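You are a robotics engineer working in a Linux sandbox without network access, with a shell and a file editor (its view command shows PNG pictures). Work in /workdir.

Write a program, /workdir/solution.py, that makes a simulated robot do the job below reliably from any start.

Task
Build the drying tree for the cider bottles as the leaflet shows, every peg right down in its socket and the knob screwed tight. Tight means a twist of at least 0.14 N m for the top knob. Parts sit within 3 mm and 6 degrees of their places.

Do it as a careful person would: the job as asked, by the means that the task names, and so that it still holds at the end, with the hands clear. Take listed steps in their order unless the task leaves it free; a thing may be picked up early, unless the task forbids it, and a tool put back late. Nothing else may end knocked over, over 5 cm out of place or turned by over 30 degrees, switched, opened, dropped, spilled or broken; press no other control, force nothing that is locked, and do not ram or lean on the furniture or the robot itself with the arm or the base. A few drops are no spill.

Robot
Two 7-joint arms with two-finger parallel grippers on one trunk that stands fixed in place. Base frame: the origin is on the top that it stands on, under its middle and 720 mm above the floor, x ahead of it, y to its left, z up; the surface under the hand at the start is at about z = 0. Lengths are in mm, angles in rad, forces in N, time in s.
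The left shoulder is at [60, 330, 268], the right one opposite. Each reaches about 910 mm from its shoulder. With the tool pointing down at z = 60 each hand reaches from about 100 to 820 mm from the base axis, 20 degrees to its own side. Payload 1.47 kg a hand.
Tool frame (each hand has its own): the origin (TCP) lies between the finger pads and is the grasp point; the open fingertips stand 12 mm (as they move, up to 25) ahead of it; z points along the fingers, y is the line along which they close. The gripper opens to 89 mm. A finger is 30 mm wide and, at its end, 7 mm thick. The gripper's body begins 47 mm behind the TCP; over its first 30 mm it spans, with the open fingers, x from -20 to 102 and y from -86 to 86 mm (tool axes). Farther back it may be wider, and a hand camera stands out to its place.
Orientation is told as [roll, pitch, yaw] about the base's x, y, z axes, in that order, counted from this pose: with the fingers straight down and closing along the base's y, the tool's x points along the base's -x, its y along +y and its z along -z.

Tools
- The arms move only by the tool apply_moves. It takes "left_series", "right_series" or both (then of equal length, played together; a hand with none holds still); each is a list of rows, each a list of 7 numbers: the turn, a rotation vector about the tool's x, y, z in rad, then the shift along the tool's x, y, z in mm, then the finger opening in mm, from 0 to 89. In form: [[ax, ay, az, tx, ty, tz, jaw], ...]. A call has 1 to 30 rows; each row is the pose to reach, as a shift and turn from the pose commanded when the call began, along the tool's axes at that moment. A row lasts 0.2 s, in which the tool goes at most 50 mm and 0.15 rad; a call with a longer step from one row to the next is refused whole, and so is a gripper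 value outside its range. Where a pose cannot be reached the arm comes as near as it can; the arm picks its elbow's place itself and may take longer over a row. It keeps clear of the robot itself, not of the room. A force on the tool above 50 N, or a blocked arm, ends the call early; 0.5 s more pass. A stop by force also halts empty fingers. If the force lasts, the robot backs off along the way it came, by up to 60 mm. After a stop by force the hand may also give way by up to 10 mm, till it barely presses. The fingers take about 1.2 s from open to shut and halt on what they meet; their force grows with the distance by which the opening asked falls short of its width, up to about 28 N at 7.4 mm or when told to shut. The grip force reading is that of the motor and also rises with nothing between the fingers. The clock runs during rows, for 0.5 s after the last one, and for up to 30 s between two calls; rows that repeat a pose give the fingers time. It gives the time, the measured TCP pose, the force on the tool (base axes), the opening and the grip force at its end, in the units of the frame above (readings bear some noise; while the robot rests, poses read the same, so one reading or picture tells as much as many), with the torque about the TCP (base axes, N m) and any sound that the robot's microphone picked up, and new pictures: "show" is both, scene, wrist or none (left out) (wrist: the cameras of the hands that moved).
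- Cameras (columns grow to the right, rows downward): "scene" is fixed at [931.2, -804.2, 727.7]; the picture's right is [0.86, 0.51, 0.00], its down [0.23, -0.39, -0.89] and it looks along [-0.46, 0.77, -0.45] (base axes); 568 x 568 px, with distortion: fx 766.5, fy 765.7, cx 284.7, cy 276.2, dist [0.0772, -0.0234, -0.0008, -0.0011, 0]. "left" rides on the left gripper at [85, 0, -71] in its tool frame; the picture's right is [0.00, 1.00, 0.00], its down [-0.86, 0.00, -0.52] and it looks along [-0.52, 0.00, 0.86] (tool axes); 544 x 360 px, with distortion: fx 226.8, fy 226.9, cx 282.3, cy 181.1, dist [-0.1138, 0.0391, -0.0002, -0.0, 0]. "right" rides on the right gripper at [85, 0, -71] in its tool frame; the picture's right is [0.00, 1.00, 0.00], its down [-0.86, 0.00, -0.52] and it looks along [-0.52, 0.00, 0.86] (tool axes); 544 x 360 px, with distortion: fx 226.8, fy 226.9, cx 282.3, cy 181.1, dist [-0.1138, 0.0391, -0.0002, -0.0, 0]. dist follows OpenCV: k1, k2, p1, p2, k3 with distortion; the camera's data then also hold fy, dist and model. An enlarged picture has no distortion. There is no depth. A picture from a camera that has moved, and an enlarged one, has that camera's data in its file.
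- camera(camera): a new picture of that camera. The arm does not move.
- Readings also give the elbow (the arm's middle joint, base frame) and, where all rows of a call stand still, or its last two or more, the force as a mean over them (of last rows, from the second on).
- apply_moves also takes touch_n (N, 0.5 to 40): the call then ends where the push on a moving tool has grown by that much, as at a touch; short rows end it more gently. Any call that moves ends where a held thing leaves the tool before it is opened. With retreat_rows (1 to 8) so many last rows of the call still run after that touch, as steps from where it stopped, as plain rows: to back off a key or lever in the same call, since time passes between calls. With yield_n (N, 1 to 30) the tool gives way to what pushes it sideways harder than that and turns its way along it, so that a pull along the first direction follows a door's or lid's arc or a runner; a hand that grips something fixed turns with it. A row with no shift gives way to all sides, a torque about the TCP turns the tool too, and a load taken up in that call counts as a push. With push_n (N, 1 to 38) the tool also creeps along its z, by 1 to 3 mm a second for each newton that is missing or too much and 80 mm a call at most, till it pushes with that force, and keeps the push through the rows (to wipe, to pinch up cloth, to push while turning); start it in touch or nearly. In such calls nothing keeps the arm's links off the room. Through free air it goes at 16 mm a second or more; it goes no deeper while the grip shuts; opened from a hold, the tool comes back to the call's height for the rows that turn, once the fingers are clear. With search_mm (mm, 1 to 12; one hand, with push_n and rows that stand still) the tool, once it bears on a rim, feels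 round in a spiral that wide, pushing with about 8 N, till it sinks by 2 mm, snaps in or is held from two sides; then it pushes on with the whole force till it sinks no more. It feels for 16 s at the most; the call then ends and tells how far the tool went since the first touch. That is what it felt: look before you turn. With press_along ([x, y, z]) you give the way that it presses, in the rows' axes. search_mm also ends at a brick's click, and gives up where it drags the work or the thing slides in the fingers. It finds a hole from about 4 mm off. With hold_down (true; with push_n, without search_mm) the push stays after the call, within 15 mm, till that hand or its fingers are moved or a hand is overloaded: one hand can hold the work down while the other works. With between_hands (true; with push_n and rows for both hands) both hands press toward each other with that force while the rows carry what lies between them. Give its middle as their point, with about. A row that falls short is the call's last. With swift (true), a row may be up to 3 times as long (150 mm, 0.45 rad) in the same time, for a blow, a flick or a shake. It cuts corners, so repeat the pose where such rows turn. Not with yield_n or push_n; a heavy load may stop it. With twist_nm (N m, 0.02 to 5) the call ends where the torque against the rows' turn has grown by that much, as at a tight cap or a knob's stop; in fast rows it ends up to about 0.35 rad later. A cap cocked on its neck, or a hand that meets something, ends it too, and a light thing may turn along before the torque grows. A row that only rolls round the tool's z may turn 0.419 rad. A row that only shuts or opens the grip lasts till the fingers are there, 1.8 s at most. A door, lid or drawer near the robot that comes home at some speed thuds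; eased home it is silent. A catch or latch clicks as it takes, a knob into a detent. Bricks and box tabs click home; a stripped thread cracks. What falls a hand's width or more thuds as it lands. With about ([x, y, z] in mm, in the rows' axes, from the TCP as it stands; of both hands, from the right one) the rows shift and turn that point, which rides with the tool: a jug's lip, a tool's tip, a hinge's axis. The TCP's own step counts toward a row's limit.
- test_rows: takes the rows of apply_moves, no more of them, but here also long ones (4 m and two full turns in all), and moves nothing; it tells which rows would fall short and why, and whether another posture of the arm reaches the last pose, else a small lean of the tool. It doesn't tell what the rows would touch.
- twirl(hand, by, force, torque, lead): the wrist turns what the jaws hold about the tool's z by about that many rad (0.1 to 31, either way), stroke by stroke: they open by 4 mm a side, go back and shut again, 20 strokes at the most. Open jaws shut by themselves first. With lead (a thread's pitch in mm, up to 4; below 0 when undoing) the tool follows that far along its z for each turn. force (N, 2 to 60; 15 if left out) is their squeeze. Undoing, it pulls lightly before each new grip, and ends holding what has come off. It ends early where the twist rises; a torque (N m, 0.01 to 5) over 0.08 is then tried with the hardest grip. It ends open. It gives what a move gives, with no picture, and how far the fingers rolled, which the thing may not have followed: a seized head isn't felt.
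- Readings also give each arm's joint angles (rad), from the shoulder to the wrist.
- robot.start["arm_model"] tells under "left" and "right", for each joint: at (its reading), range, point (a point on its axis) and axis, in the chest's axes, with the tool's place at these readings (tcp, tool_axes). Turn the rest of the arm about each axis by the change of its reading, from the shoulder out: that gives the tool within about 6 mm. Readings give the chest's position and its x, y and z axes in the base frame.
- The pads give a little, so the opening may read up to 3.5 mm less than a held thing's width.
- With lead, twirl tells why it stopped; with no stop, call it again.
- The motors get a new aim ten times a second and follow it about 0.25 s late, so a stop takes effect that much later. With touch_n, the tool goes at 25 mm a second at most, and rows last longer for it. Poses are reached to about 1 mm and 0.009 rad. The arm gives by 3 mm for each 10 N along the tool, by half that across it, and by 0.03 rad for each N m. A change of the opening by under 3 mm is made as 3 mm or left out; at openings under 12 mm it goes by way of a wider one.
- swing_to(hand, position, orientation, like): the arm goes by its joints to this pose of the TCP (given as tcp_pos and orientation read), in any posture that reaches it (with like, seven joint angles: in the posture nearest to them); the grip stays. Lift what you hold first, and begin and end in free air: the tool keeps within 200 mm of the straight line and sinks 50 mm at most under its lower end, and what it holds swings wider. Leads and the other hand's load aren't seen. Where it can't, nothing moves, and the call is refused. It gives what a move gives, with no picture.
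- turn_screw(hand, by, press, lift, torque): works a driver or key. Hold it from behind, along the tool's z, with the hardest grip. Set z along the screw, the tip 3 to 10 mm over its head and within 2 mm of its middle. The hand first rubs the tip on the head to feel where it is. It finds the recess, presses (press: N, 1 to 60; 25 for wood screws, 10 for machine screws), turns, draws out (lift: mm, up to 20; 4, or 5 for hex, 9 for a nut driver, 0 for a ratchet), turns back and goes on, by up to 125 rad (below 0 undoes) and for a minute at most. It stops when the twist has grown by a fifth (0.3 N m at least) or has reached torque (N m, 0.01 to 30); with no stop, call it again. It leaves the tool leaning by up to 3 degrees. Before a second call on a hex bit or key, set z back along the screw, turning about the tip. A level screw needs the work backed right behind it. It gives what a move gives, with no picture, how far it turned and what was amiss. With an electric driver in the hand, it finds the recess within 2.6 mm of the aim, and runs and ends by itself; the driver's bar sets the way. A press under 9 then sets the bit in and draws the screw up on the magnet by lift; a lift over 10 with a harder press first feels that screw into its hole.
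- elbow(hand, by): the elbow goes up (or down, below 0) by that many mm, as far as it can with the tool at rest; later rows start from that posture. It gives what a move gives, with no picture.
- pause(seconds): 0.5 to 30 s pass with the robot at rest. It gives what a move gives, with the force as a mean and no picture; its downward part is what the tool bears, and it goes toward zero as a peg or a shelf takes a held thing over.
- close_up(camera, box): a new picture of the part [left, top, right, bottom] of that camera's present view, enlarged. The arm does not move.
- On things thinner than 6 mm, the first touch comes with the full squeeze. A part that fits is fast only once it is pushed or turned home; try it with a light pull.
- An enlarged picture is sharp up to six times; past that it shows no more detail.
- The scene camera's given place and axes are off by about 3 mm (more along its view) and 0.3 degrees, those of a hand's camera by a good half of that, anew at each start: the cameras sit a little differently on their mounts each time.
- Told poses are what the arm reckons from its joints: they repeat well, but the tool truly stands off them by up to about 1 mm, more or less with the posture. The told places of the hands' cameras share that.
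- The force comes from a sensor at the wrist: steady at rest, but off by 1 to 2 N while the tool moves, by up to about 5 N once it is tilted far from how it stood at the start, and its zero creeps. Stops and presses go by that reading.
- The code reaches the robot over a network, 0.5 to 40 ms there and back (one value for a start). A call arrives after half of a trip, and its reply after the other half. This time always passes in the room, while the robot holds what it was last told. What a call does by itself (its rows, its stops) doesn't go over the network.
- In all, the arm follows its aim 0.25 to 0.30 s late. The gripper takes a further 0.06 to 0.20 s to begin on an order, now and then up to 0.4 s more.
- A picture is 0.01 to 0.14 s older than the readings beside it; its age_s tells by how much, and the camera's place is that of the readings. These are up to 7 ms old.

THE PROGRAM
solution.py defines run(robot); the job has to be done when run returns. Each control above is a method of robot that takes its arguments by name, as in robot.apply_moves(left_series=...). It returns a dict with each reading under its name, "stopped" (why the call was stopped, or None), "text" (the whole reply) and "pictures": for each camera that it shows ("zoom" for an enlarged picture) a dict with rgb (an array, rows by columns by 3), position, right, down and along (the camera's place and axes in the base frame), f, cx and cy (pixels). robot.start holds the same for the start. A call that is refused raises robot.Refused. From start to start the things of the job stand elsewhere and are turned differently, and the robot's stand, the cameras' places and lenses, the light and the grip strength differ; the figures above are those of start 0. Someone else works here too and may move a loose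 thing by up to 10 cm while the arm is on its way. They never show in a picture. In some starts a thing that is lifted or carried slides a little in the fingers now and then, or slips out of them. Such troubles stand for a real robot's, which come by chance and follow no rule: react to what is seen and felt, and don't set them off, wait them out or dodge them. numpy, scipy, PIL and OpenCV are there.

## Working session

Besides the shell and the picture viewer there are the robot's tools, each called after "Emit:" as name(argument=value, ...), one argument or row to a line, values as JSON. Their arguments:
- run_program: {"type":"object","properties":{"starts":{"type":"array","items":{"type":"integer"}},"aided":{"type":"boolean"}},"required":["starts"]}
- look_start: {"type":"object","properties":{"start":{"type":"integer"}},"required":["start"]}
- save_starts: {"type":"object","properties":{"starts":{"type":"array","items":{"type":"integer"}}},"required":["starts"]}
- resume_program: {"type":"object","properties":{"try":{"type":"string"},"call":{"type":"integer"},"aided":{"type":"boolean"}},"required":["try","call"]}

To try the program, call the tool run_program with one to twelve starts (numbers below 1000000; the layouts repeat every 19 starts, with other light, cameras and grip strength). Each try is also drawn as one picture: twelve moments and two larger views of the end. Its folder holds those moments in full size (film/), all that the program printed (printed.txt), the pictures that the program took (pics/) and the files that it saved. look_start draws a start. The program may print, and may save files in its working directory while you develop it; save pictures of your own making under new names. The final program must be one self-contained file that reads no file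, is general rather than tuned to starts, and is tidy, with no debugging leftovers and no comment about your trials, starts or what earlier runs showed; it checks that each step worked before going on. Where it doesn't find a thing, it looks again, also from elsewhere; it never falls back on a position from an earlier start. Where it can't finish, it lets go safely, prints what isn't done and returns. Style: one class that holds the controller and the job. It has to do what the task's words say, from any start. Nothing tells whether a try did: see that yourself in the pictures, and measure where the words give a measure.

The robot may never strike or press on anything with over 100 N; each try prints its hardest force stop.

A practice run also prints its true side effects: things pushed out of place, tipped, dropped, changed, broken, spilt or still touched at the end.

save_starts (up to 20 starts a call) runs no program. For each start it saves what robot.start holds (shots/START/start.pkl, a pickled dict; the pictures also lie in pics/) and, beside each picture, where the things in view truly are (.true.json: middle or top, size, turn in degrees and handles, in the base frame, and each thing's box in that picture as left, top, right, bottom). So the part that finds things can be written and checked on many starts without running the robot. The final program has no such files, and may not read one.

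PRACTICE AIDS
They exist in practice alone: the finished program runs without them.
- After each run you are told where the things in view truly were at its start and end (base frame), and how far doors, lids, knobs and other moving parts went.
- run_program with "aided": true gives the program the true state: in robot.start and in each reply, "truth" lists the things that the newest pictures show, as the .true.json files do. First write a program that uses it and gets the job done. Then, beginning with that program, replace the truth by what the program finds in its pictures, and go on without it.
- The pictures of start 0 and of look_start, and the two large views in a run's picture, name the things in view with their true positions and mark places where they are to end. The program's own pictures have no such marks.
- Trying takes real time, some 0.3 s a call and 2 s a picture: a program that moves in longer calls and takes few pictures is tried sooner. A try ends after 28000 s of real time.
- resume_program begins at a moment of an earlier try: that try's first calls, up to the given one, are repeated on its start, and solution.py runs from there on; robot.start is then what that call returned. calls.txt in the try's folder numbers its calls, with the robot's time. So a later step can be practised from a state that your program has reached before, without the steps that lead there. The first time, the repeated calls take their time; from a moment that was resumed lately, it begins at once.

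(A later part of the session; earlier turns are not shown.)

```bash
cd /workdir && wc -l src/*.py dev/*.py && cat src/a_head.py src/b_shapes.py src/c_class.py
```

```text
   144 src/a_head.py
   264 src/b_shapes.py
    96 src/c_class.py
   132 src/c_kin.py
   122 src/d_move.py
   193 src/e_see.py
   310 src/f_job.py
     4 src/z_run.py
    47 dev/base.py
    31 dev/col.py
    18 dev/collect.py
    84 dev/dbg.py
    24 dev/dbg0.py
     7 dev/droplib.py
    51 dev/dropx.py
    30 dev/e1.py
    20 dev/e2.py
    71 dev/fit4.py
    46 dev/fit_geo.py
    44 dev/fit_geo2.py
    60 dev/fit_geo3.py
     5 dev/full.py
    17 dev/grid.py
     9 dev/jlib.py
    29 dev/lib.py
    16 dev/mont.py
    11 dev/ov.py
    66 dev/p1.py
    11 dev/p1_init.py
     8 dev/p2.py
    29 dev/p3.py
    17 dev/pole.py
    33 dev/reach.py
    34 dev/reach2.py
    56 dev/slipx.py
    24 dev/t_cal.py
    14 dev/t_coarse.py
    11 dev/t_cost.py
    21 dev/t_fit.py
    19 dev/t_load.py
     8 dev/t_member.py
    39 dev/t_plan.py
    26 dev/t_self.py
    17 dev/t_sock.py
    25 dev/t_sock2.py
    13 dev/t_sock3.py
    19 dev/t_sock4.py
    12 dev/top.py
    59 dev/vis0.py
     7 dev/x1.py
    21 dev/x2.py
    11 dev/x3.py
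    33 dev/x4.py
     6 dev/x5.py
  2524 total
"""Builds the bottle drying tree: red tier, six pegs, green tier, knob, six more pegs.

Lengths are in mm and angles in rad. A pose is a 4 x 4 matrix in the base frame. Each part has its
origin in the middle of its foot and its z along its axis. Parts are found by their colour and
measured by fitting their edges in enlarged pictures; a held part is lined up with its seat by
measuring both with the same camera.
"""
import cv2
import numpy as np
from scipy.optimize import linear_sum_assignment
from scipy.spatial.transform import Rotation

HANDS = ("left", "right")
X, Y, Z = np.eye(3)
DOWN = np.diag([-1.0, 1.0, -1.0])  # tool axes at orientation [0, 0, 0]
SIXTH = np.pi / 3
NO_WAY = 1e3  # the cost of what can't be reached

# The parts.
HUB_TOP, HEX_H, TIER_H, STUD_H = 50.0, 20.0, 115.0, 10.0
SOCKET_TILT, MOUTH_R, MOUTH_Z, SOCKET_DEPTH = np.radians(35), 45.85, 45.0, 28.0
PEG_L, PEG_END_R = 120.0, 4.25
RACK_TOP = 29.0
RACK_HOLES = [(x, y, 6.0) for x in (-52, 0, 52) for y in (-26, 26)]
SPIGOT_PLAY = 0.06  # how far a tier can turn either way on its spigot
THREAD_PITCH = 1.5

# The hand as balls (x, y, z, radius) in the tool frame, without the fingers.
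HAND_BALLS = [(0, y, z, r) for y in (-24, 24) for z, r in ((-72, 29), (-118, 36))] + [
    (92, 0, -82, 24), (58, 0, -108, 14), (-36, 0, -98, 25), (0, 0, -168, 48), (0, 0, -238, 50)]
PALM = 46.3  # from the TCP back to the gripper's body
SELF_MARGIN = 13.0  # the least that the robot keeps between a hand and an arm
ARM_GIVE = 0.7  # at the most, in mm for each newton
# The robot's own mast and its clamp as capsules (end, end, radius).
MAST = [((0, 10, 100), (-165, 10, 700), 30), ((-165, 10, 700), (-150, 10, 830), 45),
        ((-110, 5, 105), (45, 5, 105), 28), ((0, 0, 0), (0, 0, 50), 58)]


# ---------------------------------------------------------------------- geometry

def unit(v):
    v = np.asarray(v, float)
    return v / np.maximum(np.linalg.norm(v, axis=-1, keepdims=True), 1e-12)


def turn(rotvec):
    return Rotation.from_rotvec(rotvec).as_matrix()


def frame(at=(0, 0, 0), axes=np.eye(3)):
    pose = np.eye(4)
    pose[:3, :3], pose[:3, 3] = axes, at
    return pose


def upright(at, yaw):
    return frame(at, turn(Z * yaw))


def nudge(move):
    """The pose for a shift and a rotation vector."""
    return frame(move[:3], turn(move[3:]))


def place(pose, points):
    return np.asarray(points, float) @ pose[:3, :3].T + pose[:3, 3]


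def inverse(pose):
    return frame(-pose[:3, :3].T @ pose[:3, 3], pose[:3, :3].T)


def shifted(pose, by):
    """The pose shifted along the base's axes."""
    return frame(pose[:3, 3] + by, pose[:3, :3])


def ahead(pose, mm):
    """The pose shifted along its own z."""
    return pose @ frame(Z * mm)


def rolled(pose, angle):
    """The pose turned about its own z."""
    return pose @ upright((0, 0, 0), angle)


def wrap(angle, period=2 * np.pi):
    return (angle + period / 2) % period - period / 2


def yaw_of(pose):
    return np.arctan2(pose[1, 0], pose[0, 0])


def tilt_of(pose):
    return np.arccos(np.clip(pose[2, 2], -1, 1))


def distance(pose, other):
    return np.linalg.norm(pose[:3, 3] - other[:3, 3])


def lattice(*ranges):
    return np.stack(np.meshgrid(*ranges, indexing="ij"), -1).astype(float)


def gap_to_capsules(points, capsules):
    """Distance of each point from the nearest of the capsules (end, end, radius)."""
    if not capsules:
        return np.full(points.shape[:-1], 1e3)
    a, b, r = (np.array(column, np.float32) for column in zip(*capsules))
    flat, along = points.reshape(-1, 3).astype(np.float32), b - a
    length2 = (along ** 2).sum(1) + 1e-6
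    reach = flat @ along.T - (a * along).sum(1)
    t = np.clip(reach / length2, 0, 1)
    to_a = (flat ** 2).sum(1)[:, None] - 2 * flat @ a.T + (a ** 2).sum(1)
    gaps = np.sqrt(np.maximum(to_a - t * (2 * reach - t * length2), 0)) - r
    return gaps.min(1).reshape(points.shape[:-1])


def hidden(points, eye, cylinders):
    """Which points lie behind one of the cylinders (end, end, radius), as seen from the eye."""
    a, b, r = (np.array(column, float) for column in zip(*cylinders))
    height, axis = np.linalg.norm(b - a, axis=1), unit(b - a)
    ray, start = unit(eye - points), points[:, None] - a
    start_z, ray_z = (start * axis).sum(2), ray @ axis.T + 1e-9
    slope = np.maximum(1 - ray_z ** 2, 1e-9)
    half = (start * ray[:, None]).sum(2) - start_z * ray_z
    root2 = half ** 2 - slope * ((start ** 2).sum(2) - start_z ** 2 - r ** 2)
    root, ends = np.sqrt(np.maximum(root2, 0)), np.sort([-start_z / ray_z, (height - start_z) / ray_z], 0)
    enters = np.maximum(np.maximum((-half - root) / slope, ends[0]), 1.0)
    leaves = np.minimum(np.minimum((root - half) / slope, ends[1]), np.linalg.norm(eye - points, axis=1)[:, None])
    return ((root2 > 0) & (leaves > enters)).any(1)


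def placed(pose, capsules):
    return [(place(pose, a), place(pose, b), r) for a, b, r in capsules]


def socket_seat(k):
    """Pose of a peg that is right down in socket k, in its tier's frame."""
    return ahead(upright((0, 0, 0), k * SIXTH) @ frame((MOUTH_R, 0, MOUTH_Z), turn(Y * SOCKET_TILT)), -SOCKET_DEPTH)


# ---------------------------------------------------------------------- shapes
# A shape has sharp edges (points and their directions), rods whose outlines show, solids that hide
# what lies behind them, a hull of capsules for the arms to avoid, and points inside and outside
# its coloured body. Its yaw repeats after the period.

def ring(radius, z, count, pose=np.eye(4)):
    angle = np.arange(count) * 2 * np.pi / count
    out = np.stack([np.cos(angle), np.sin(angle), 0 * angle], 1)
    return np.stack([place(pose, radius * out + z * Z), np.cross(Z, out) @ pose[:3, :3].T], 1)


def stroke(a, b, count):
    points = a + (np.arange(count)[:, None] + 0.5) / count * (b - a)
    return np.stack([points, np.tile(unit(b - a), (count, 1))], 1)


def loop(corners, count):
    corners = np.array(corners, float)
    return np.vstack([stroke(a, b, count) for a, b in zip(corners, np.roll(corners, -1, 0))])


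def polygon(radius, z, sides, count):
    return loop(ring(radius, z, sides)[:, 0], count)


def hexagon(foot):
    """Edges of the hexagonal spigot that a tier sits on."""
    return [polygon(10.4, foot + HEX_H, 6, 4), polygon(12.7, foot + HEX_H - 3, 6, 4), polygon(12.7, foot, 6, 3)]


def shape(edges, rods=(), solids=(), hull=(), inside=(), outside=(), period=0.0):
    edges = np.vstack(edges)
    return dict(edges=edges, rods=list(rods), solids=list(solids), hull=list(hull), period=period,
                inside=np.array(inside), outside=np.array(outside), size=np.linalg.norm(edges[:, 0, :2], axis=1).max())


def tier_shape(top_edges, top_r, top_h):
    mouths = [ahead(socket_seat(k), SOCKET_DEPTH) for k in range(6)]

    def sockets(start, end, radius):
        return [capsule for mouth in mouths for capsule in placed(mouth, [(Z * start, Z * end, radius)])]

    top = (Z * TIER_H, Z * (TIER_H + top_h - 3), top_r)
    return shape([ring(20, TIER_H, 20), ring(21, TIER_H - 1, 20), ring(21, 0.5, 24), *top_edges]
                 + [ring(r, 0, 16, mouth) for mouth in mouths for r in (9.8, 7.65)],
                 rods=[(Z * 45, Z * 112, 21), *sockets(-22, -1, 9.7)],
                 solids=[(Z, Z * (TIER_H - 1), 20.6), top, *sockets(-45, -0.3, 9.4)],
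                 hull=[(Z * 21, Z * (TIER_H - 10), 22), top, *sockets(-30, -4, 11)],
                 inside=[*ring(14, 20, 4)[:, 0], *ring(14, 65, 4)[:, 0], *ring(14, 105, 4)[:, 0], *ring(30, 30, 6)[:, 0]],
                 outside=ring(80, 30, 16)[:, 0], period=SIXTH)


def box(half_x, half_y, z):
    return [(half_x * i, half_y * j, z) for i, j in ((1, 1), (-1, 1), (-1, -1), (1, -1))]


HUB_EDGES = [ring(21, HUB_TOP, 24), ring(33.9, 8, 32), ring(21, 22, 16)]
HUB_SOLIDS = [(Z, Z * (HUB_TOP - 0.3), 20.6), (Z * HUB_TOP, Z * (HUB_TOP + HEX_H - 3), 10.8)]
RIM = ring(123, 16, 12)[:, 0]
SHAPES = {
    "dish": shape([*HUB_EDGES, ring(110.3, 7.7, 64), ring(119.2, 25.5, 64)], solids=HUB_SOLIDS,
                  hull=[(Z * 10, Z * 50, 22), *((a, b, 13) for a, b in zip(RIM, np.roll(RIM, 1, 0)))],
                  inside=[*ring(60, 24, 8)[:, 0], *ring(110, 24, 24)[:, 0]], outside=ring(135, 24, 24)[:, 0]),
    "hub": shape([*HUB_EDGES, *hexagon(HUB_TOP)], solids=HUB_SOLIDS, period=SIXTH),
    "red": tier_shape(hexagon(TIER_H), 10.8, HEX_H),
    "green": tier_shape([], 4.5, STUD_H + 3),
    "knob": shape([polygon(14, 36, 12, 3), polygon(19, 31, 12, 4), polygon(19, 17, 12, 4), ring(13, 0, 24)],
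                  solids=[(Z * 17.3, Z * 30.7, 18), (Z * 0.3, Z * 35.7, 12.7)], hull=[(Z * 18, Z * 20, 21)],
                  inside=[*ring(12, 30, 8)[:, 0], Z * 30, Z * 15], outside=ring(42, 15, 12)[:, 0], period=SIXTH / 2),
    "rack": shape([loop(box(75, 48, RACK_TOP), 24), loop(box(75, 48, 0), 12)]
                  + [ring(7.3, RACK_TOP, 12, frame((x, y, 0))) for x, y, _ in RACK_HOLES],
                  solids=[((-74, y, 15), (74, y, 15), 14.5) for y in (-33, -11, 11, 33)],
                  hull=[((-64, y, 15), (64, y, 15), 17) for y in (-33, 0, 33)],
                  inside=lattice((-68, -26, 26, 68), (-41, 0, 41), (RACK_TOP,)).reshape(-1, 3),
                  outside=loop(box(95, 68, 15), 6)[:, 0], period=np.pi),
    "peg": shape([ring(PEG_END_R, 0, 28), ring(PEG_END_R, PEG_L, 28)], rods=[(Z * 3, Z * (PEG_L - 3), 6)],
                 solids=[(Z * 3, Z * (PEG_L - 3), 5.8), (Z * 0.1, Z * (PEG_L - 0.1), 4.6)],
                 hull=[(Z * 5, Z * (PEG_L - 5), 6)]),
}
# Colours against the table's, as logarithms: red over green, blue over green, lightness and its spread.
COLOURS = {"dish": (-0.32, 0.36, -0.4, 1.2), "red": (1.28, -0.08, -1.0, 1.2), "green": (-0.72, -0.45, -1.2, 1.2),
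           "rack": (0.14, -0.28, 0.1, 0.5)}


def kind_of(name):
    return name.split()[0]


def shape_of(name):
    return SHAPES[kind_of(name)]


def outline(form, pose, eye, solids):
    """The edge points of a shape that can be seen from the eye, and their directions."""
    local_eye, edges = place(inverse(pose), eye), [form["edges"]]
    for a, b, radius in form["rods"]:
        axis = unit(b - a)
        toward = local_eye - a - axis * ((local_eye - a) @ axis)
        near = min(radius / np.linalg.norm(toward), 0.99)
        for side in (-1, 1):
            out = radius * (near * unit(toward) + side * np.sqrt(1 - near ** 2) * np.cross(axis, unit(toward)))
            edges.append(stroke(a + out, b + out, int(np.linalg.norm(b - a) / 6) + 1))
    edges = np.vstack(edges)
    points, directions = place(pose, edges[:, 0]), edges[:, 1] @ pose[:3, :3].T
    seen = ~hidden(points, eye, solids + placed(pose, form["solids"]))
    return points[seen], directions[seen]


# ---------------------------------------------------------------------- pictures

def seen_from(view, pose):
    return dict(view, pose=pose, eye=pose[:3, 3])


def project(view, points):
    """Pixels of the points; those that lie outside the lens's field get pixels far off the picture."""
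    local = (points - view["eye"]) @ view["pose"][:3, :3]
    flat = local[..., :2] / np.maximum(local[..., 2:], 1e-3)
    r2 = np.minimum((flat ** 2).sum(-1, keepdims=True), 4.0)
    return np.clip(flat * (1 + view["dist"][0] * r2 + view["dist"][1] * r2 ** 2) * view["f"] + view["c"], -1e4, 1e4)


def in_picture(view, pixels, margin=3):
    return ((pixels > margin) & (pixels < np.array(view["image"].shape[1::-1]) - 1 - margin)).all(-1)


def sample(image, pixels, border=cv2.BORDER_CONSTANT):
    return cv2.remap(image, pixels.astype(np.float32), None, cv2.INTER_LINEAR, borderMode=border)


def pixel_normals(view, points, directions):
    pixels = project(view, points)
    along = unit(project(view, points + 0.1 * directions) - pixels)
    return pixels, along[:, ::-1] * (-1, 1)


def colour_match(view, kind, ground):
    """How well each pixel matches the colour of a kind of part, from 0 to 1."""
    tone = np.log(view["image"] + 0.05)
    pixels = project(view, ground[::4, ::4])
    tone = tone - np.median(sample(tone, pixels)[in_picture(view, pixels)], 0)
    red, blue, light = tone[..., 0] - tone[..., 1], tone[..., 2] - tone[..., 1], tone.mean(2)
    if kind == "knob":
        return np.clip(-2.5 * light - 0.8, 0, 1) * np.clip(2.5 - 7 * np.hypot(red, blue - 0.08), 0, 1)
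    its_red, its_blue, its_light, spread = COLOURS[kind]
    along, across = np.array([red * its_red + blue * its_blue, red * its_blue - blue * its_red]) / (
        its_red ** 2 + its_blue ** 2)
    return np.clip(2.5 * along - 3.5 * abs(across) - 0.5, 0, 1) * np.exp(-((light - its_light) / spread) ** 4)


def likely_places(view, kind, height, reach=1000.0, step=5.0):
    """Poses, best first, at which the picture has a patch of a part's colour and size."""
    form, ground = SHAPES[kind], lattice(np.arange(-100, reach, step), np.arange(-reach, reach, step), (0,))[:, :, 0]
    match = colour_match(view, kind, ground).astype(np.float32)
    points = np.vstack([form["inside"], form["outside"]])
    weights = np.r_[np.full(len(form["inside"]), 1 / len(form["inside"])),
                    np.full(len(form["outside"]), -1 / len(form["outside"]))]
    layers = {z: sample(match, project(view, ground + (z + height) * Z)) for z in set(points[:, 2])}
    yaws = np.arange(0, np.pi, np.pi / 18) if form["period"] > SIXTH else [0.0]
    scores = np.array([cv2.blur(sum(
        weight * np.roll(layers[z], (-round(x / step), -round(y / step)), (0, 1))
        for weight, (x, y, _), z in zip(weights, points @ turn(Z * yaw).T, points[:, 2])), (3, 3)) for yaw in yaws])
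    found = []
    while scores.max() > 0.42 and len(found) < 3:
        k, i, j = np.unravel_index(scores.argmax(), scores.shape)
        found.append(upright(ground[i, j] + height * Z, yaws[k]))
        scores[:, np.linalg.norm(ground - ground[i, j], axis=2) < 40 + form["size"]] = 0
    return found


def edge_maps(view, slack):
    """For eight directions: how strong an edge lies within slack pixels of each pixel."""
    tone = np.sqrt(view["image"] + 0.01)
    dx, dy = cv2.Sobel(tone, -1, 1, 0) / 8, cv2.Sobel(tone, -1, 0, 1) / 8
    xx, xy, yy = (dx * dx).sum(2), (dx * dy).sum(2), (dy * dy).sum(2)
    across = [np.sqrt(np.maximum(xx * c * c + 2 * xy * c * s + yy * s * s, 0)).astype(np.float32)
              for c, s in ring(1, 0, 16)[:8, 0, :2]]
    near = cv2.getStructuringElement(cv2.MORPH_ELLIPSE, (2 * int(slack) + 1,) * 2)
    edges = [np.maximum(across[k] - 1.5 * across[k - 4], 0) for k in range(8)]
    return np.array([cv2.GaussianBlur(cv2.dilate(e / (e + 0.012), near), (0, 0), 0.5 + slack / 2) for e in edges])


def best_pose(view, form, poses, shifts, solids, step):
    """Of the poses, each with all the shifts, the one whose outline lies on the strongest edges."""
    maps = edge_maps(view, 0.5 * step * pixels_per_mm(view, poses[0]))
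    best, best_score = poses[0], 0.0
    for pose in poses:
        points, directions = outline(form, pose, view["eye"], solids)
        pixels, normals = pixel_normals(view, points, directions)
        bins = np.round(np.arctan2(normals[:, 1], normals[:, 0]) * 8 / np.pi).astype(int) % 8
        pixels = project(view, points + shifts[:, None])
        column, row = np.moveaxis(np.round(np.clip(pixels, 0, np.array(maps.shape[:0:-1]) - 1)).astype(int), 2, 0)
        scores = (maps[bins, row, column] * in_picture(view, pixels)).sum(1) / (len(points) + 10)
        if scores.max() > best_score:
            best, best_score = shifted(pose, shifts[scores.argmax()]), scores.max()
    return best


def pixels_per_mm(view, pose):
    return view["f"][0] / np.linalg.norm(place(pose, Z * 40) - view["eye"])


def edge_offsets(view, pixels, normals, reach):
    """How far along its normal each pixel is from the nearest clear edge, or NaN."""
    offsets = np.arange(-reach - 1, reach + 1.1, 0.5)
    across = pixels[:, None] + normals[:, None] * offsets[:, None]
    profile = sum(sample(view["image"], across + aside * normals[:, None, ::-1] * (1, -1), cv2.BORDER_REPLICATE)
                  for aside in (-1.5, 0, 1.5)) / 3
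    slope = np.linalg.norm(profile[:, 2:] - profile[:, :-2], axis=2)
    before, here, after = slope[:, :-2], slope[:, 1:-1], slope[:, 2:]
    clear = (here >= before) & (here > after) & (here > 0.024 * np.sqrt(profile[:, 2:-2].mean(2) + 0.01))
    worth = clear * np.sqrt(here) * np.exp(-(offsets[2:-2] / reach) ** 2)
    peak = offsets[2:-2] + 0.25 * (before - after) / np.minimum(before - 2 * here + after, -1e-9)
    return np.where(worth.max(1) > 0, peak[np.arange(len(pixels)), worth.argmax(1)], np.nan)


def edge_equations(view, form, pose, anchors, solids, reach):
    """Compares an outline with the picture's edges.

    Returns how far each point is from an edge, its weight, and how it moves for a shift and a turn
    about the axes of each anchor.
    """
    points, directions = outline(form, pose, view["eye"], solids)
    pixels, normals = pixel_normals(view, points, directions)
    shown = in_picture(view, pixels)
    points, pixels, normals = points[shown], pixels[shown], normals[shown]
    offsets = np.nan_to_num(edge_offsets(view, pixels, normals, reach), nan=1e3) if shown.any() else np.zeros(0)
    ways = [way for anchor in anchors for way in (
        *anchor[:3, :3].T, *(np.cross(axis, points - anchor[:3, 3]) for axis in anchor[:3, :3].T))]
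    jacobian = np.array([((project(view, points + 1e-3 * way) - pixels) * normals).sum(1) / 1e-3 for way in ways])
    return offsets, (1 + (3 * offsets / reach) ** 2) ** -2, jacobian


def refined(move, spread, offsets, weights, jacobian):
    """One step of least squares for a move that is expected to be about as small as the spread."""
    stiffness, weighted = np.array(spread, float) ** -2, jacobian * weights
    return move + np.linalg.solve(weighted @ jacobian.T + np.diag(stiffness), weighted @ offsets - stiffness * move)


def share_on_edges(offsets):
    return (abs(offsets) < 1.2).sum() / max(len(offsets) + 5, 40)


def fit(view, form, pose, anchor, spread, solids, step):
    """Moves a pose about the anchor till its outline lies on the edges. Also returns the share of it that does."""
    move, first = np.zeros(6), max(3.0, 1.5 * step * pixels_per_mm(view, pose))
    for reach in [*np.geomspace(first, 2.5, 6), 2.5, 2.5]:
        moved = anchor @ nudge(move) @ inverse(anchor) @ pose
        equations = edge_equations(view, form, moved, [anchor], solids, reach)
        move = refined(move, spread, *equations)
    return moved, share_on_edges(equations[0])


def fit_mount(views, form, pose):
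    """The error of a camera's told pose, from views of one standing part, and the worst view's share on edges."""
    move, spread = np.zeros(12), (2, 2, 2, 0.004, 0.004, 0.004, 9, 9, 0.4, 0.002, 0.002, 1e-4)
    for reach in [*np.geomspace(12, 2.5, 6), 2.5, 2.5]:
        mount, moved = inverse(nudge(move[:6])), pose @ nudge(move[6:])
        offsets, weights, jacobians = zip(*(
            edge_equations(seen_from(view, view["pose"] @ mount), form, moved, [view["pose"], pose], solids, reach)
            for view, solids in views))
        move = refined(move, spread, np.hstack(offsets), np.hstack(weights) / 4, np.hstack(jacobians))
    return mount, min(map(share_on_edges, offsets))

# ---------------------------------------------------------------------- grips

PEGS = [f"peg {i}" for i in range(12)]
ROLLS = np.arange(12) * np.pi / 6
TILTS = (0.0, -0.3, 0.3, -0.6, 0.6, -0.8)  # between the tool and a part's axis, for when a straight grip is out of reach
# For each kind of part: the TCP's height on it, its width there and the opening to come with.
GRIPS = {"red": (100, 42, 89), "green": (100, 42, 89), "knob": (38, 36.7, 70), "peg": (105, 12, 36)}
# What each part goes on, and its pose there.
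SEATS = {"red": ("dish", upright(Z * HUB_TOP, SIXTH / 2)), "green": ("red", upright(Z * TIER_H, SIXTH / 2)),
         "knob": ("green", frame(Z * TIER_H))}
# How far above its seat a part first meets what it goes on.
ENTRY = {"red": HEX_H, "green": HEX_H, "knob": STUD_H, "peg": SOCKET_DEPTH}
STROKE = 2.6  # of the wrist on the knob; a longer one would draw the elbow outward
KNOB_TORQUE = 0.22  # N m
# Where a hand looks when something is missing.
SURVEY = [("right", (250, -100, 0)), ("left", (550, 250, 0)), ("left", (300, 100, 0)), ("left", (300, 600, 0)),
          ("right", (500, -200, 0)), ("left", (750, 450, 0)), ("right", (650, 0, 0)), ("right", (250, -450, 0))]


def grip_on(name, tilt, roll=0.0):
    """Pose of the tool that grips a part, in the part's frame. The knob is taken by its flats."""
    return upright(Z * GRIPS[kind_of(name)][0], roll + np.pi / 12 * (name == "knob")) @ frame(axes=turn(Y * tilt) @ DOWN)


def grip_tilt(grip):
    """The tilt of a tool pose against the z of the frame that it is given in."""
    return np.arctan2(grip[2, 0], -grip[2, 2])


def poised(name, seat):
    """Pose of a part that is held ready over its seat."""
    return shifted(ahead(seat, ENTRY[kind_of(name)] + 8), 26 * Z)


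def palm_on_peg(tilt, roll):
    """Pose of the tool whose palm lies on a peg's top, in the peg's frame."""
    top = (PEG_L - GRIPS["peg"][0]) * np.cos(tilt) + PEG_END_R * abs(np.sin(tilt))
    return ahead(grip_on("peg", tilt, roll), PALM - top)


class BottleTree:
    """The controller and the job. A step that fails raises RuntimeError and is then tried afresh."""

    def __init__(self, robot):
        self.robot, self.state = robot, dict(robot.start)
        self.jaw = dict.fromkeys(HANDS, 89.0)
        self.arms = {hand: self.read_arm(hand) for hand in HANDS}
        self.mount = {camera: np.eye(4) for camera in (*HANDS, "scene")}  # errors of the cameras' told poses
        self.lens = {hand: (self.view(hand, robot.start["pictures"][hand]), self.pose(hand)) for hand in HANDS}
        self.missing = ["dish", "red", "green", "knob", "rack 0", "rack 1"]
        # Each part's holder (the table, a hand or another part) and its pose on that holder.
        self.parts = {name: ("table", frame(Z * -5000)) for name in self.missing}
        self.parts.update({peg: (f"rack {i // 6}", frame(RACK_HOLES[i % 6])) for i, peg in enumerate(PEGS)})
        self.ground = {}  # where each part was last seen on the table
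        self.at_work = None
        self.way_out = None  # the free pose from which the hand at work went in
        self.shunned = []  # such poses from which something went wrong
        self.proud = None  # a peg in its socket that may not be right down yet
        self.dice = np.random.default_rng(0)

    # ------------------------------------------------------------------ where things are

    def where(self, name):
        if name == "table":
            return np.eye(4)
        if name in HANDS:
            return self.pose(name)
        holder, local = self.parts[name]
        return self.where(holder) @ local

    def note(self, name, pose, holder=None):
        holder = holder or self.parts[name][0]
        self.parts[name] = holder, inverse(self.where(holder)) @ pose

    def lowest(self, name):
        """The part at the bottom of the stack that this one is in."""
        holder = self.parts[name][0]
        return self.lowest(holder) if holder in self.parts else name

    def on(self, holder):
        return [name for name in self.parts if self.parts[name][0] == holder]

    def capsules(self, which, skip):
        """The hulls or the solids of all parts but those to skip."""
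        return [capsule for name in self.parts if name not in skip
                for capsule in placed(self.where(name), shape_of(name)[which])]

    def clear_ground(self):
        """Strips of table, from the dish to the other parts, on which nothing unknown stands."""
        if "dish" not in self.ground:
            return []
        dish = self.ground["dish"][:3, 3] * (1, 1, 0)
        return [(dish, dish, 130)] + [
            (dish, point * (1, 1, 0), 60) for name, pose in self.ground.items()
            for point in place(pose, RACK_HOLES if kind_of(name) == "rack" else [(0, 0, 0)])]
```

```bash
cd /workdir && cat src/c_kin.py src/d_move.py
```

```text
    # ------------------------------------------------------------------ arm model

    def read_arm(self, hand):
        """Joint axes and a hull of balls for one arm, in the base frame at its first readings."""
        model = self.robot.start["arm_model"][hand]
        chest = frame(self.state["chest position"], np.array(self.state["chest axes"]).T)
        point, axis = place(chest, model["point"]), unit(np.array(model["axis"]) @ chest[:3, :3].T)
        tool = chest @ frame(model["tcp"], Rotation.from_matrix(np.transpose(model["tool_axes"])).as_matrix())
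        shoulder, elbow, wrist, side = point[0], point[3], point[5], np.sign(axis[0, 2])
        bend, bulge = wrist + axis[4] * ((elbow - wrist) @ axis[4]), shoulder + 60 * side * axis[1]
        chains = [(0, shoulder * (1, 1, 0), shoulder, 50, 6),
                  (2, bulge, bulge + 0.3 * (point[2] - shoulder), 52, 2),
                  (3, (shoulder + point[2]) / 2, point[2], 54, 3),
                  (3, elbow - 55 * axis[3], elbow + 55 * axis[3], 52, 3),
                  (4, bend, (bend + 3 * wrist) / 4, 50, 5),
                  (5, wrist - 30 * axis[5], wrist + 30 * axis[5], 50, 2)]
        balls = [(link, p, r) for link, a, b, r, n in chains for p in np.linspace(a, b, n)]
        return dict(at=np.array(model["at"]), limits=np.array(model["range"]), point=point, axis=axis,
                    tool=tool, side=side, link=np.array([b[0] for b in balls]),
                    centre=np.array([b[1] for b in balls]), radius=np.array([b[2] for b in balls], float))

    def links(self, hand, joints):
        """For n postures: how each link has moved from the model's posture, n x 8 x 4 x 4."""
        arm = self.arms[hand]
        angles = np.atleast_2d(joints) - arm["at"]
        moved = np.tile(np.eye(4), (len(angles), 8, 1, 1))
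        for i in range(7):
            step = np.tile(np.eye(4), (len(angles), 1, 1))
            step[:, :3, :3] = turn(angles[:, i, None] * arm["axis"][i])
            step[:, :3, 3] = arm["point"][i] - step[:, :3, :3] @ arm["point"][i]
            moved[:, i + 1] = moved[:, i] @ step
        return moved

    def tool_at(self, hand, joints):
        return self.links(hand, joints)[:, 7] @ self.arms[hand]["tool"]

    def solve(self, hand, poses, joints, rounds=25):
        """Postures near the given ones that reach the poses, and which of them do."""
        arm, joints = self.arms[hand], np.array(joints, float)
        for _ in range(rounds):
            moved = self.links(hand, joints)
            tool = moved[:, 7] @ arm["tool"]
            spin = Rotation.from_matrix(poses[:, :3, :3] @ tool[:, :3, :3].transpose(0, 2, 1)).as_rotvec()
            miss = np.hstack([(poses[:, :3, 3] - tool[:, :3, 3]) / 300, spin])
            axis = np.einsum("nkij,kj->nki", moved[:, :7, :3, :3], arm["axis"])
            point = np.einsum("nkij,kj->nki", moved[:, :7, :3, :3], arm["point"]) + moved[:, :7, :3, 3]
            jacobian = np.concatenate([np.cross(axis, tool[:, None, :3, 3] - point) / 300, axis], 2)
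            inner = jacobian.transpose(0, 2, 1) @ jacobian + 2e-3 * np.eye(6)
            step = (jacobian @ np.linalg.solve(inner, miss[..., None]))[..., 0]
            joints += step / np.maximum(1, np.abs(step).max(1, keepdims=True) / 0.5)
            joints[:, :6] = np.clip(joints[:, :6], *arm["limits"][:6].T)
        return joints, np.linalg.norm(miss, axis=1) < 3e-3

    def hull(self, hand, joints, loaded=True):
        """Centres (n x m x 3) and radii of the balls round the arm, the hand, its fingers and its load."""
        arm, jaw, moved = self.arms[hand], self.jaw[hand], self.links(hand, joints)
        load = [capsule for name in self.on(hand) if loaded
                for capsule in placed(self.parts[name][1], shape_of(name)["hull"])]
        if self.on(hand):
            jaw = self.state[hand + "_grip_width"]
        carried = np.array(HAND_BALLS + [ball for side in (-1, 1) for ball in (
            (0, side * (46 + 0.3 * jaw), -35 - 0.3 * jaw, 15), (0, side * (16 + jaw / 2), -22, 18),
            (-8, side * (6 + jaw / 2), 14 - jaw / 8, 12), (8, side * (6 + jaw / 2), 14 - jaw / 8, 12))] + [
            (*p, r + 2) for a, b, r in load for p in np.linspace(a, b, int(np.linalg.norm(b - a) / 22) + 2)], float)
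        moved = moved[:, np.r_[arm["link"], np.full(len(carried), 7)]]
        centre = np.vstack([arm["centre"], place(arm["tool"], carried[:, :3])])
        return (np.einsum("nkij,kj->nki", moved[..., :3, :3], centre) + moved[..., :3, 3],
                np.r_[arm["radius"], carried[:, 3]])

    def balls(self, hand, joints=None):
        """The hull of an arm as capsules."""
        centres, radii = self.hull(hand, self.joints(hand) if joints is None else joints)
        return [(p, p, r) for centre in centres for p, r in zip(centre, radii)]

    def clearance(self, hand, joints, working=None, alone=False):
        """Least room round the arm in each posture.

        The part it is working on doesn't count, and the fingers then need less room. Alone, only the
        other arm's column counts.
        """
        centre, radius = self.hull(hand, joints, not working)
        link = self.arms[hand]["link"]
        column, elbow, fingers = (link == 0).sum(), np.argmax(link == 4) - 3, len(link) + len(HAND_BALLS)
        other = [(a, b, r + SELF_MARGIN) for a, b, r in self.balls(HANDS[hand == "left"])]
        apart = gap_to_capsules(centre[:, column:], MAST + other[:column if alone else None]) - radius[column:]
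        folded = np.linalg.norm(centre[:, len(link):, None] - centre[:, None, :elbow], axis=3)
        folded -= radius[:elbow] + SELF_MARGIN
        outer, upper = centre[:, elbow:], slice(column + 2, elbow)
        room = np.minimum(gap_to_capsules(outer, self.capsules("hull", [working, *self.on(hand)])),
                          self.room_over_table(outer)) - radius[elbow:]
        if working:
            room[:, fingers - elbow:] *= 3
        room = np.hstack([room, 3 * (self.room_over_table(centre[:, upper]) - radius[upper] + 10)])
        return np.minimum(np.minimum(apart.min(1), room.min(1)), (folded.min(2) - radius[len(link):]).min(1))

    def room_over_table(self, points):
        """Room above the table. Away from the parts, where the leaflet may lean, it counts as filled."""
        height, aside = points[..., 2], gap_to_capsules(points * (1, 1, 0), self.clear_ground())
        return np.minimum(height, np.maximum(height - 280, 0.5 * height - 0.87 * aside + 25))

    def strain(self, hand, joints):
        """Cost of postures: near a limit, with a straight wrist or elbow, or with the elbow swung out."""
        arm = self.arms[hand]
        spare = np.minimum(joints - arm["limits"][:, 0], arm["limits"][:, 1] - joints)
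        cost = (np.maximum(0, 0.6 - spare) ** 2).sum(1) * 12 + NO_WAY * (spare.min(1) < 0.1)
        cost += 12 * np.maximum(0, 0.6 - joints[:, 5]) ** 2 + 12 * np.maximum(0, 0.8 - joints[:, 3]) ** 2
        return cost + 0.4 * joints[:, 2] ** 2 + 0.3 * joints[:, 4] ** 2 + 0.05 * joints[:, 6] ** 2

    def postures(self, hand, courses, working=None, alone=False):
        """For each course (a few poses passed in turn): its best postures and their cost."""
        arm, courses = self.arms[hand], np.array(courses)
        swivels = (-0.9, -0.4, 0, 0.4, 0.9)
        poses = np.repeat(courses, len(swivels), 0)
        wrist = poses[:, 0, :3, 3] - 240 * poses[:, 0, :3, 2] - arm["point"][0]
        bearing, swivel = np.arctan2(wrist[:, 1], wrist[:, 0]), np.tile(swivels, len(courses))
        joints = np.tile([0, 0, 0, 1.7, 0, 1.3, 0], (len(poses), 1))
        joints[:, 0], joints[:, 2] = arm["side"] * (bearing + swivel), -arm["side"] * swivel
        joints[:, 6] = wrap(arm["side"] * (bearing - np.arctan2(poses[:, 0, 1, 0], poses[:, 0, 0, 0])))
        cost, passed = np.zeros(len(poses)), []
        for i in range(poses.shape[1]):
            joints, reached = self.solve(hand, poses[:, i], joints, 10 if i else 20)
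            if i == 0:
                joints[:, 6] = wrap(joints[:, 6])
            room = self.clearance(hand, joints, working if i else None, alone)
            cramped = (np.maximum(0, 45 - room) / 20) ** 2 + (np.clip(18 - room, 0, 18) / 4) ** 2
            cost = np.maximum(cost, self.strain(hand, joints) + cramped + NO_WAY * (~reached | (room < 4)))
            passed.append(joints)
        for pose in self.shunned:
            cost += 30 * (np.linalg.norm((poses[:, 0] - pose) * (1, 1, 1, 0.005), axis=(1, 2)) < 0.25)
        best = np.arange(len(courses)) * len(swivels) + cost.reshape(-1, len(swivels)).argmin(1)
        return np.stack(passed, 1)[best], cost[best]

    # ------------------------------------------------------------------ moving

    def call(self, control, **arguments):
        reply = getattr(self.robot, control)(**arguments)
        self.state.update(reply)
        return reply

    def pose(self, hand):
        axes = Rotation.from_euler("xyz", self.state[hand + "_orientation"]).as_matrix() @ DOWN
        return frame(self.state[hand + "_tcp_pos"], axes)

    def joints(self, hand):
        return np.array(self.state[hand + "_joint angles"])

    def line(self, hand, goal, pace=30.0, settle=1, **options):
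        """Goes straight to the goal at pace mm a row. Returns why it stopped early, or None."""
        step = inverse(self.pose(hand)) @ goal
        shift, spin = step[:3, 3], Rotation.from_matrix(step[:3, :3]).as_rotvec()
        count = int(np.clip(np.ceil(max(np.linalg.norm(shift) / pace, np.linalg.norm(spin) / 0.12)), 1, 30 - settle))
        shares = [*np.arange(1, count + 1) / count] + [1.0] * settle
        rows = [[*(share * spin).tolist(), *(share * shift).tolist(), float(self.jaw[hand])] for share in shares]
        stopped = self.call("apply_moves", **{hand + "_series": rows}, **options)["stopped"]
        self.check_load(hand)
        return stopped

    def move(self, hand, goal, **options):
        """A straight move that has to get there. An arm that had given under a load takes a second go."""
        stopped = self.line(hand, goal, **options)
        if not stopped and distance(self.pose(hand), goal) > 2.5:
            stopped = self.line(hand, goal, **options)
        if stopped or distance(self.pose(hand), goal) > 8:
            raise RuntimeError(f"the {hand} hand did not get through ({stopped or 'out of reach'})")

    def set_jaw(self, hand, opening):
        """Opens or shuts the fingers and returns their opening."""
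        self.jaw[hand] = opening
        self.call("apply_moves", **{hand + "_series": [[0.0] * 6 + [float(opening)]] * 2})
        return self.state[hand + "_grip_width"]

    def route(self, hand, goal):
        """Postures that lead to the goal posture with room all along the way, or None."""
        start, limits = self.joints(hand), self.arms[hand]["limits"]
        ends = self.clearance(hand, np.array([start, goal]))
        shares = np.linspace(0, 1, 13)[:, None]

        def flaws(routes):
            legs = routes[:, :-1, None] * (1 - shares) + routes[:, 1:, None] * shares
            ways = legs.reshape(len(routes), -1, 7)
            room = self.clearance(hand, ways.reshape(-1, 7)).reshape(ways.shape[:2])
            gone = np.cumsum(np.linalg.norm(np.diff(ways, axis=1, prepend=ways[:, :1]), axis=2), 1)
            wanted = np.minimum(35, np.minimum(ends[0] - 4 + 25 * gone, ends[1] - 4 + 25 * (gone[:, -1:] - gone)))
            return np.maximum(0, wanted - room).max(1) + 0.5 * gone[:, -1], (wanted - room).max(1)

        routes, best_cost = np.linspace(start, goal, 4)[None], np.inf
        for attempt in range(10):
            cost, lack = flaws(routes)
            if cost.min() < best_cost:
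                best, best_cost, best_lack = routes[cost.argmin()], cost.min(), lack[cost.argmin()]
            if best_lack <= 0:
                return best[1:] if attempt else best[-1:]
            routes = np.repeat(best[None], 24, 0)
            spread = self.dice.uniform(0.1, 1, (24, 1, 1)) * (0.4, 0.4, 0.2, 0.4, 0.3, 0.4, 0.5)
            routes[:, 1:3] += spread * (self.dice.normal(size=(24, 1, 7)) + 0.6 * self.dice.normal(size=(24, 2, 7)))
            routes[:, 1:3] = np.clip(routes[:, 1:3], limits[:, 0] + 0.15, limits[:, 1] - 0.15)
        return best[1:] if best_lack < 12 else None

    def swing(self, hand, goal, joints, splits=3):
        """Goes by the joints to a posture; a way that the robot finds too curved is taken in halves."""
        angles = Rotation.from_matrix(goal[:3, :3] @ DOWN).as_euler("xyz")
        try:
            stopped = self.call("swing_to", hand=hand, position=goal[:3, 3].tolist(), orientation=angles.tolist(),
                                like=joints.tolist())["stopped"]
        except self.robot.Refused as refusal:
            if not splits:
                raise RuntimeError(f"the {hand} arm can't swing there ({refusal})") from refusal
            half = (self.joints(hand) + joints) / 2
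            self.swing(hand, self.tool_at(hand, half)[0], half, splits - 1)
            self.swing(hand, goal, joints, splits - 1)
        else:
            self.check_load(hand)
            if stopped:
                raise RuntimeError(f"the {hand} arm was stopped ({stopped})")

    def travel(self, hand, courses, joints, cost):
        """Takes the hand through free air to the start of the cheapest course it finds a way to."""
        cost = cost + 0.1 * np.linalg.norm(joints[:, 0] - self.joints(hand), axis=1)
        for i in np.argsort(cost)[:4]:
            route = self.route(hand, joints[i, 0]) if cost[i] < NO_WAY else None
            if route is not None:
                for via in route[:-1]:
                    self.swing(hand, self.tool_at(hand, via)[0], via)
                self.swing(hand, courses[i][0], route[-1])
                return i
        raise RuntimeError(f"the {hand} arm finds no free way")

    def make_way(self, hand, others):
        """Parks an arm high on its own side, with its shoulder turned clear of the other arm's balls."""
        arm, swivels = self.arms[hand], np.array([0, -1, 1, -2, 2, 2.6, -2.6])
        bearing = -arm["side"] * np.pi / 4
        at = arm["point"][0] * (1, 1, 0) + turn(Z * bearing) @ (340, 0, 420)
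        courses = np.tile(frame(at, turn(Z * (bearing + np.pi)) @ DOWN), (len(swivels), 1, 1, 1))
        joints = np.tile([0, -0.3, 0, 1.9, 0, 1.6, 0], (len(swivels), 1))
        joints[:, 0], joints[:, 2] = arm["side"] * bearing + swivels, -swivels
        joints, reached = self.solve(hand, courses[:, 0], joints)
        centre, radius = self.hull(hand, np.vstack([joints, self.joints(hand)]))
        room = np.minimum((gap_to_capsules(centre, others) - radius)[:, (arm["link"] == 0).sum():].min(1), 55)
        if self.at_work == hand or room[-1] < room.max() - 5:
            cost = 2 * abs(swivels) - room[:-1] + 2 * NO_WAY * (~reached | (self.clearance(hand, joints) < 20))
            self.travel(hand, courses, joints[:, None], cost)

    def approach(self, hand, courses, working=None, extra=0.0):
        """Takes the hand to the start of the best of the courses and returns which that is."""
        joints, cost = self.postures(hand, courses, working, alone=True)
        if cost.min() < NO_WAY:
            self.way_out = None
            self.make_way(HANDS[hand == "left"], self.balls(hand, joints[(cost + extra).argmin()]))
            self.at_work = hand
            joints, cost = self.postures(hand, courses, working)
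        chosen = self.travel(hand, courses, joints, cost + extra)
        self.way_out = courses[chosen][0]
        return chosen
```

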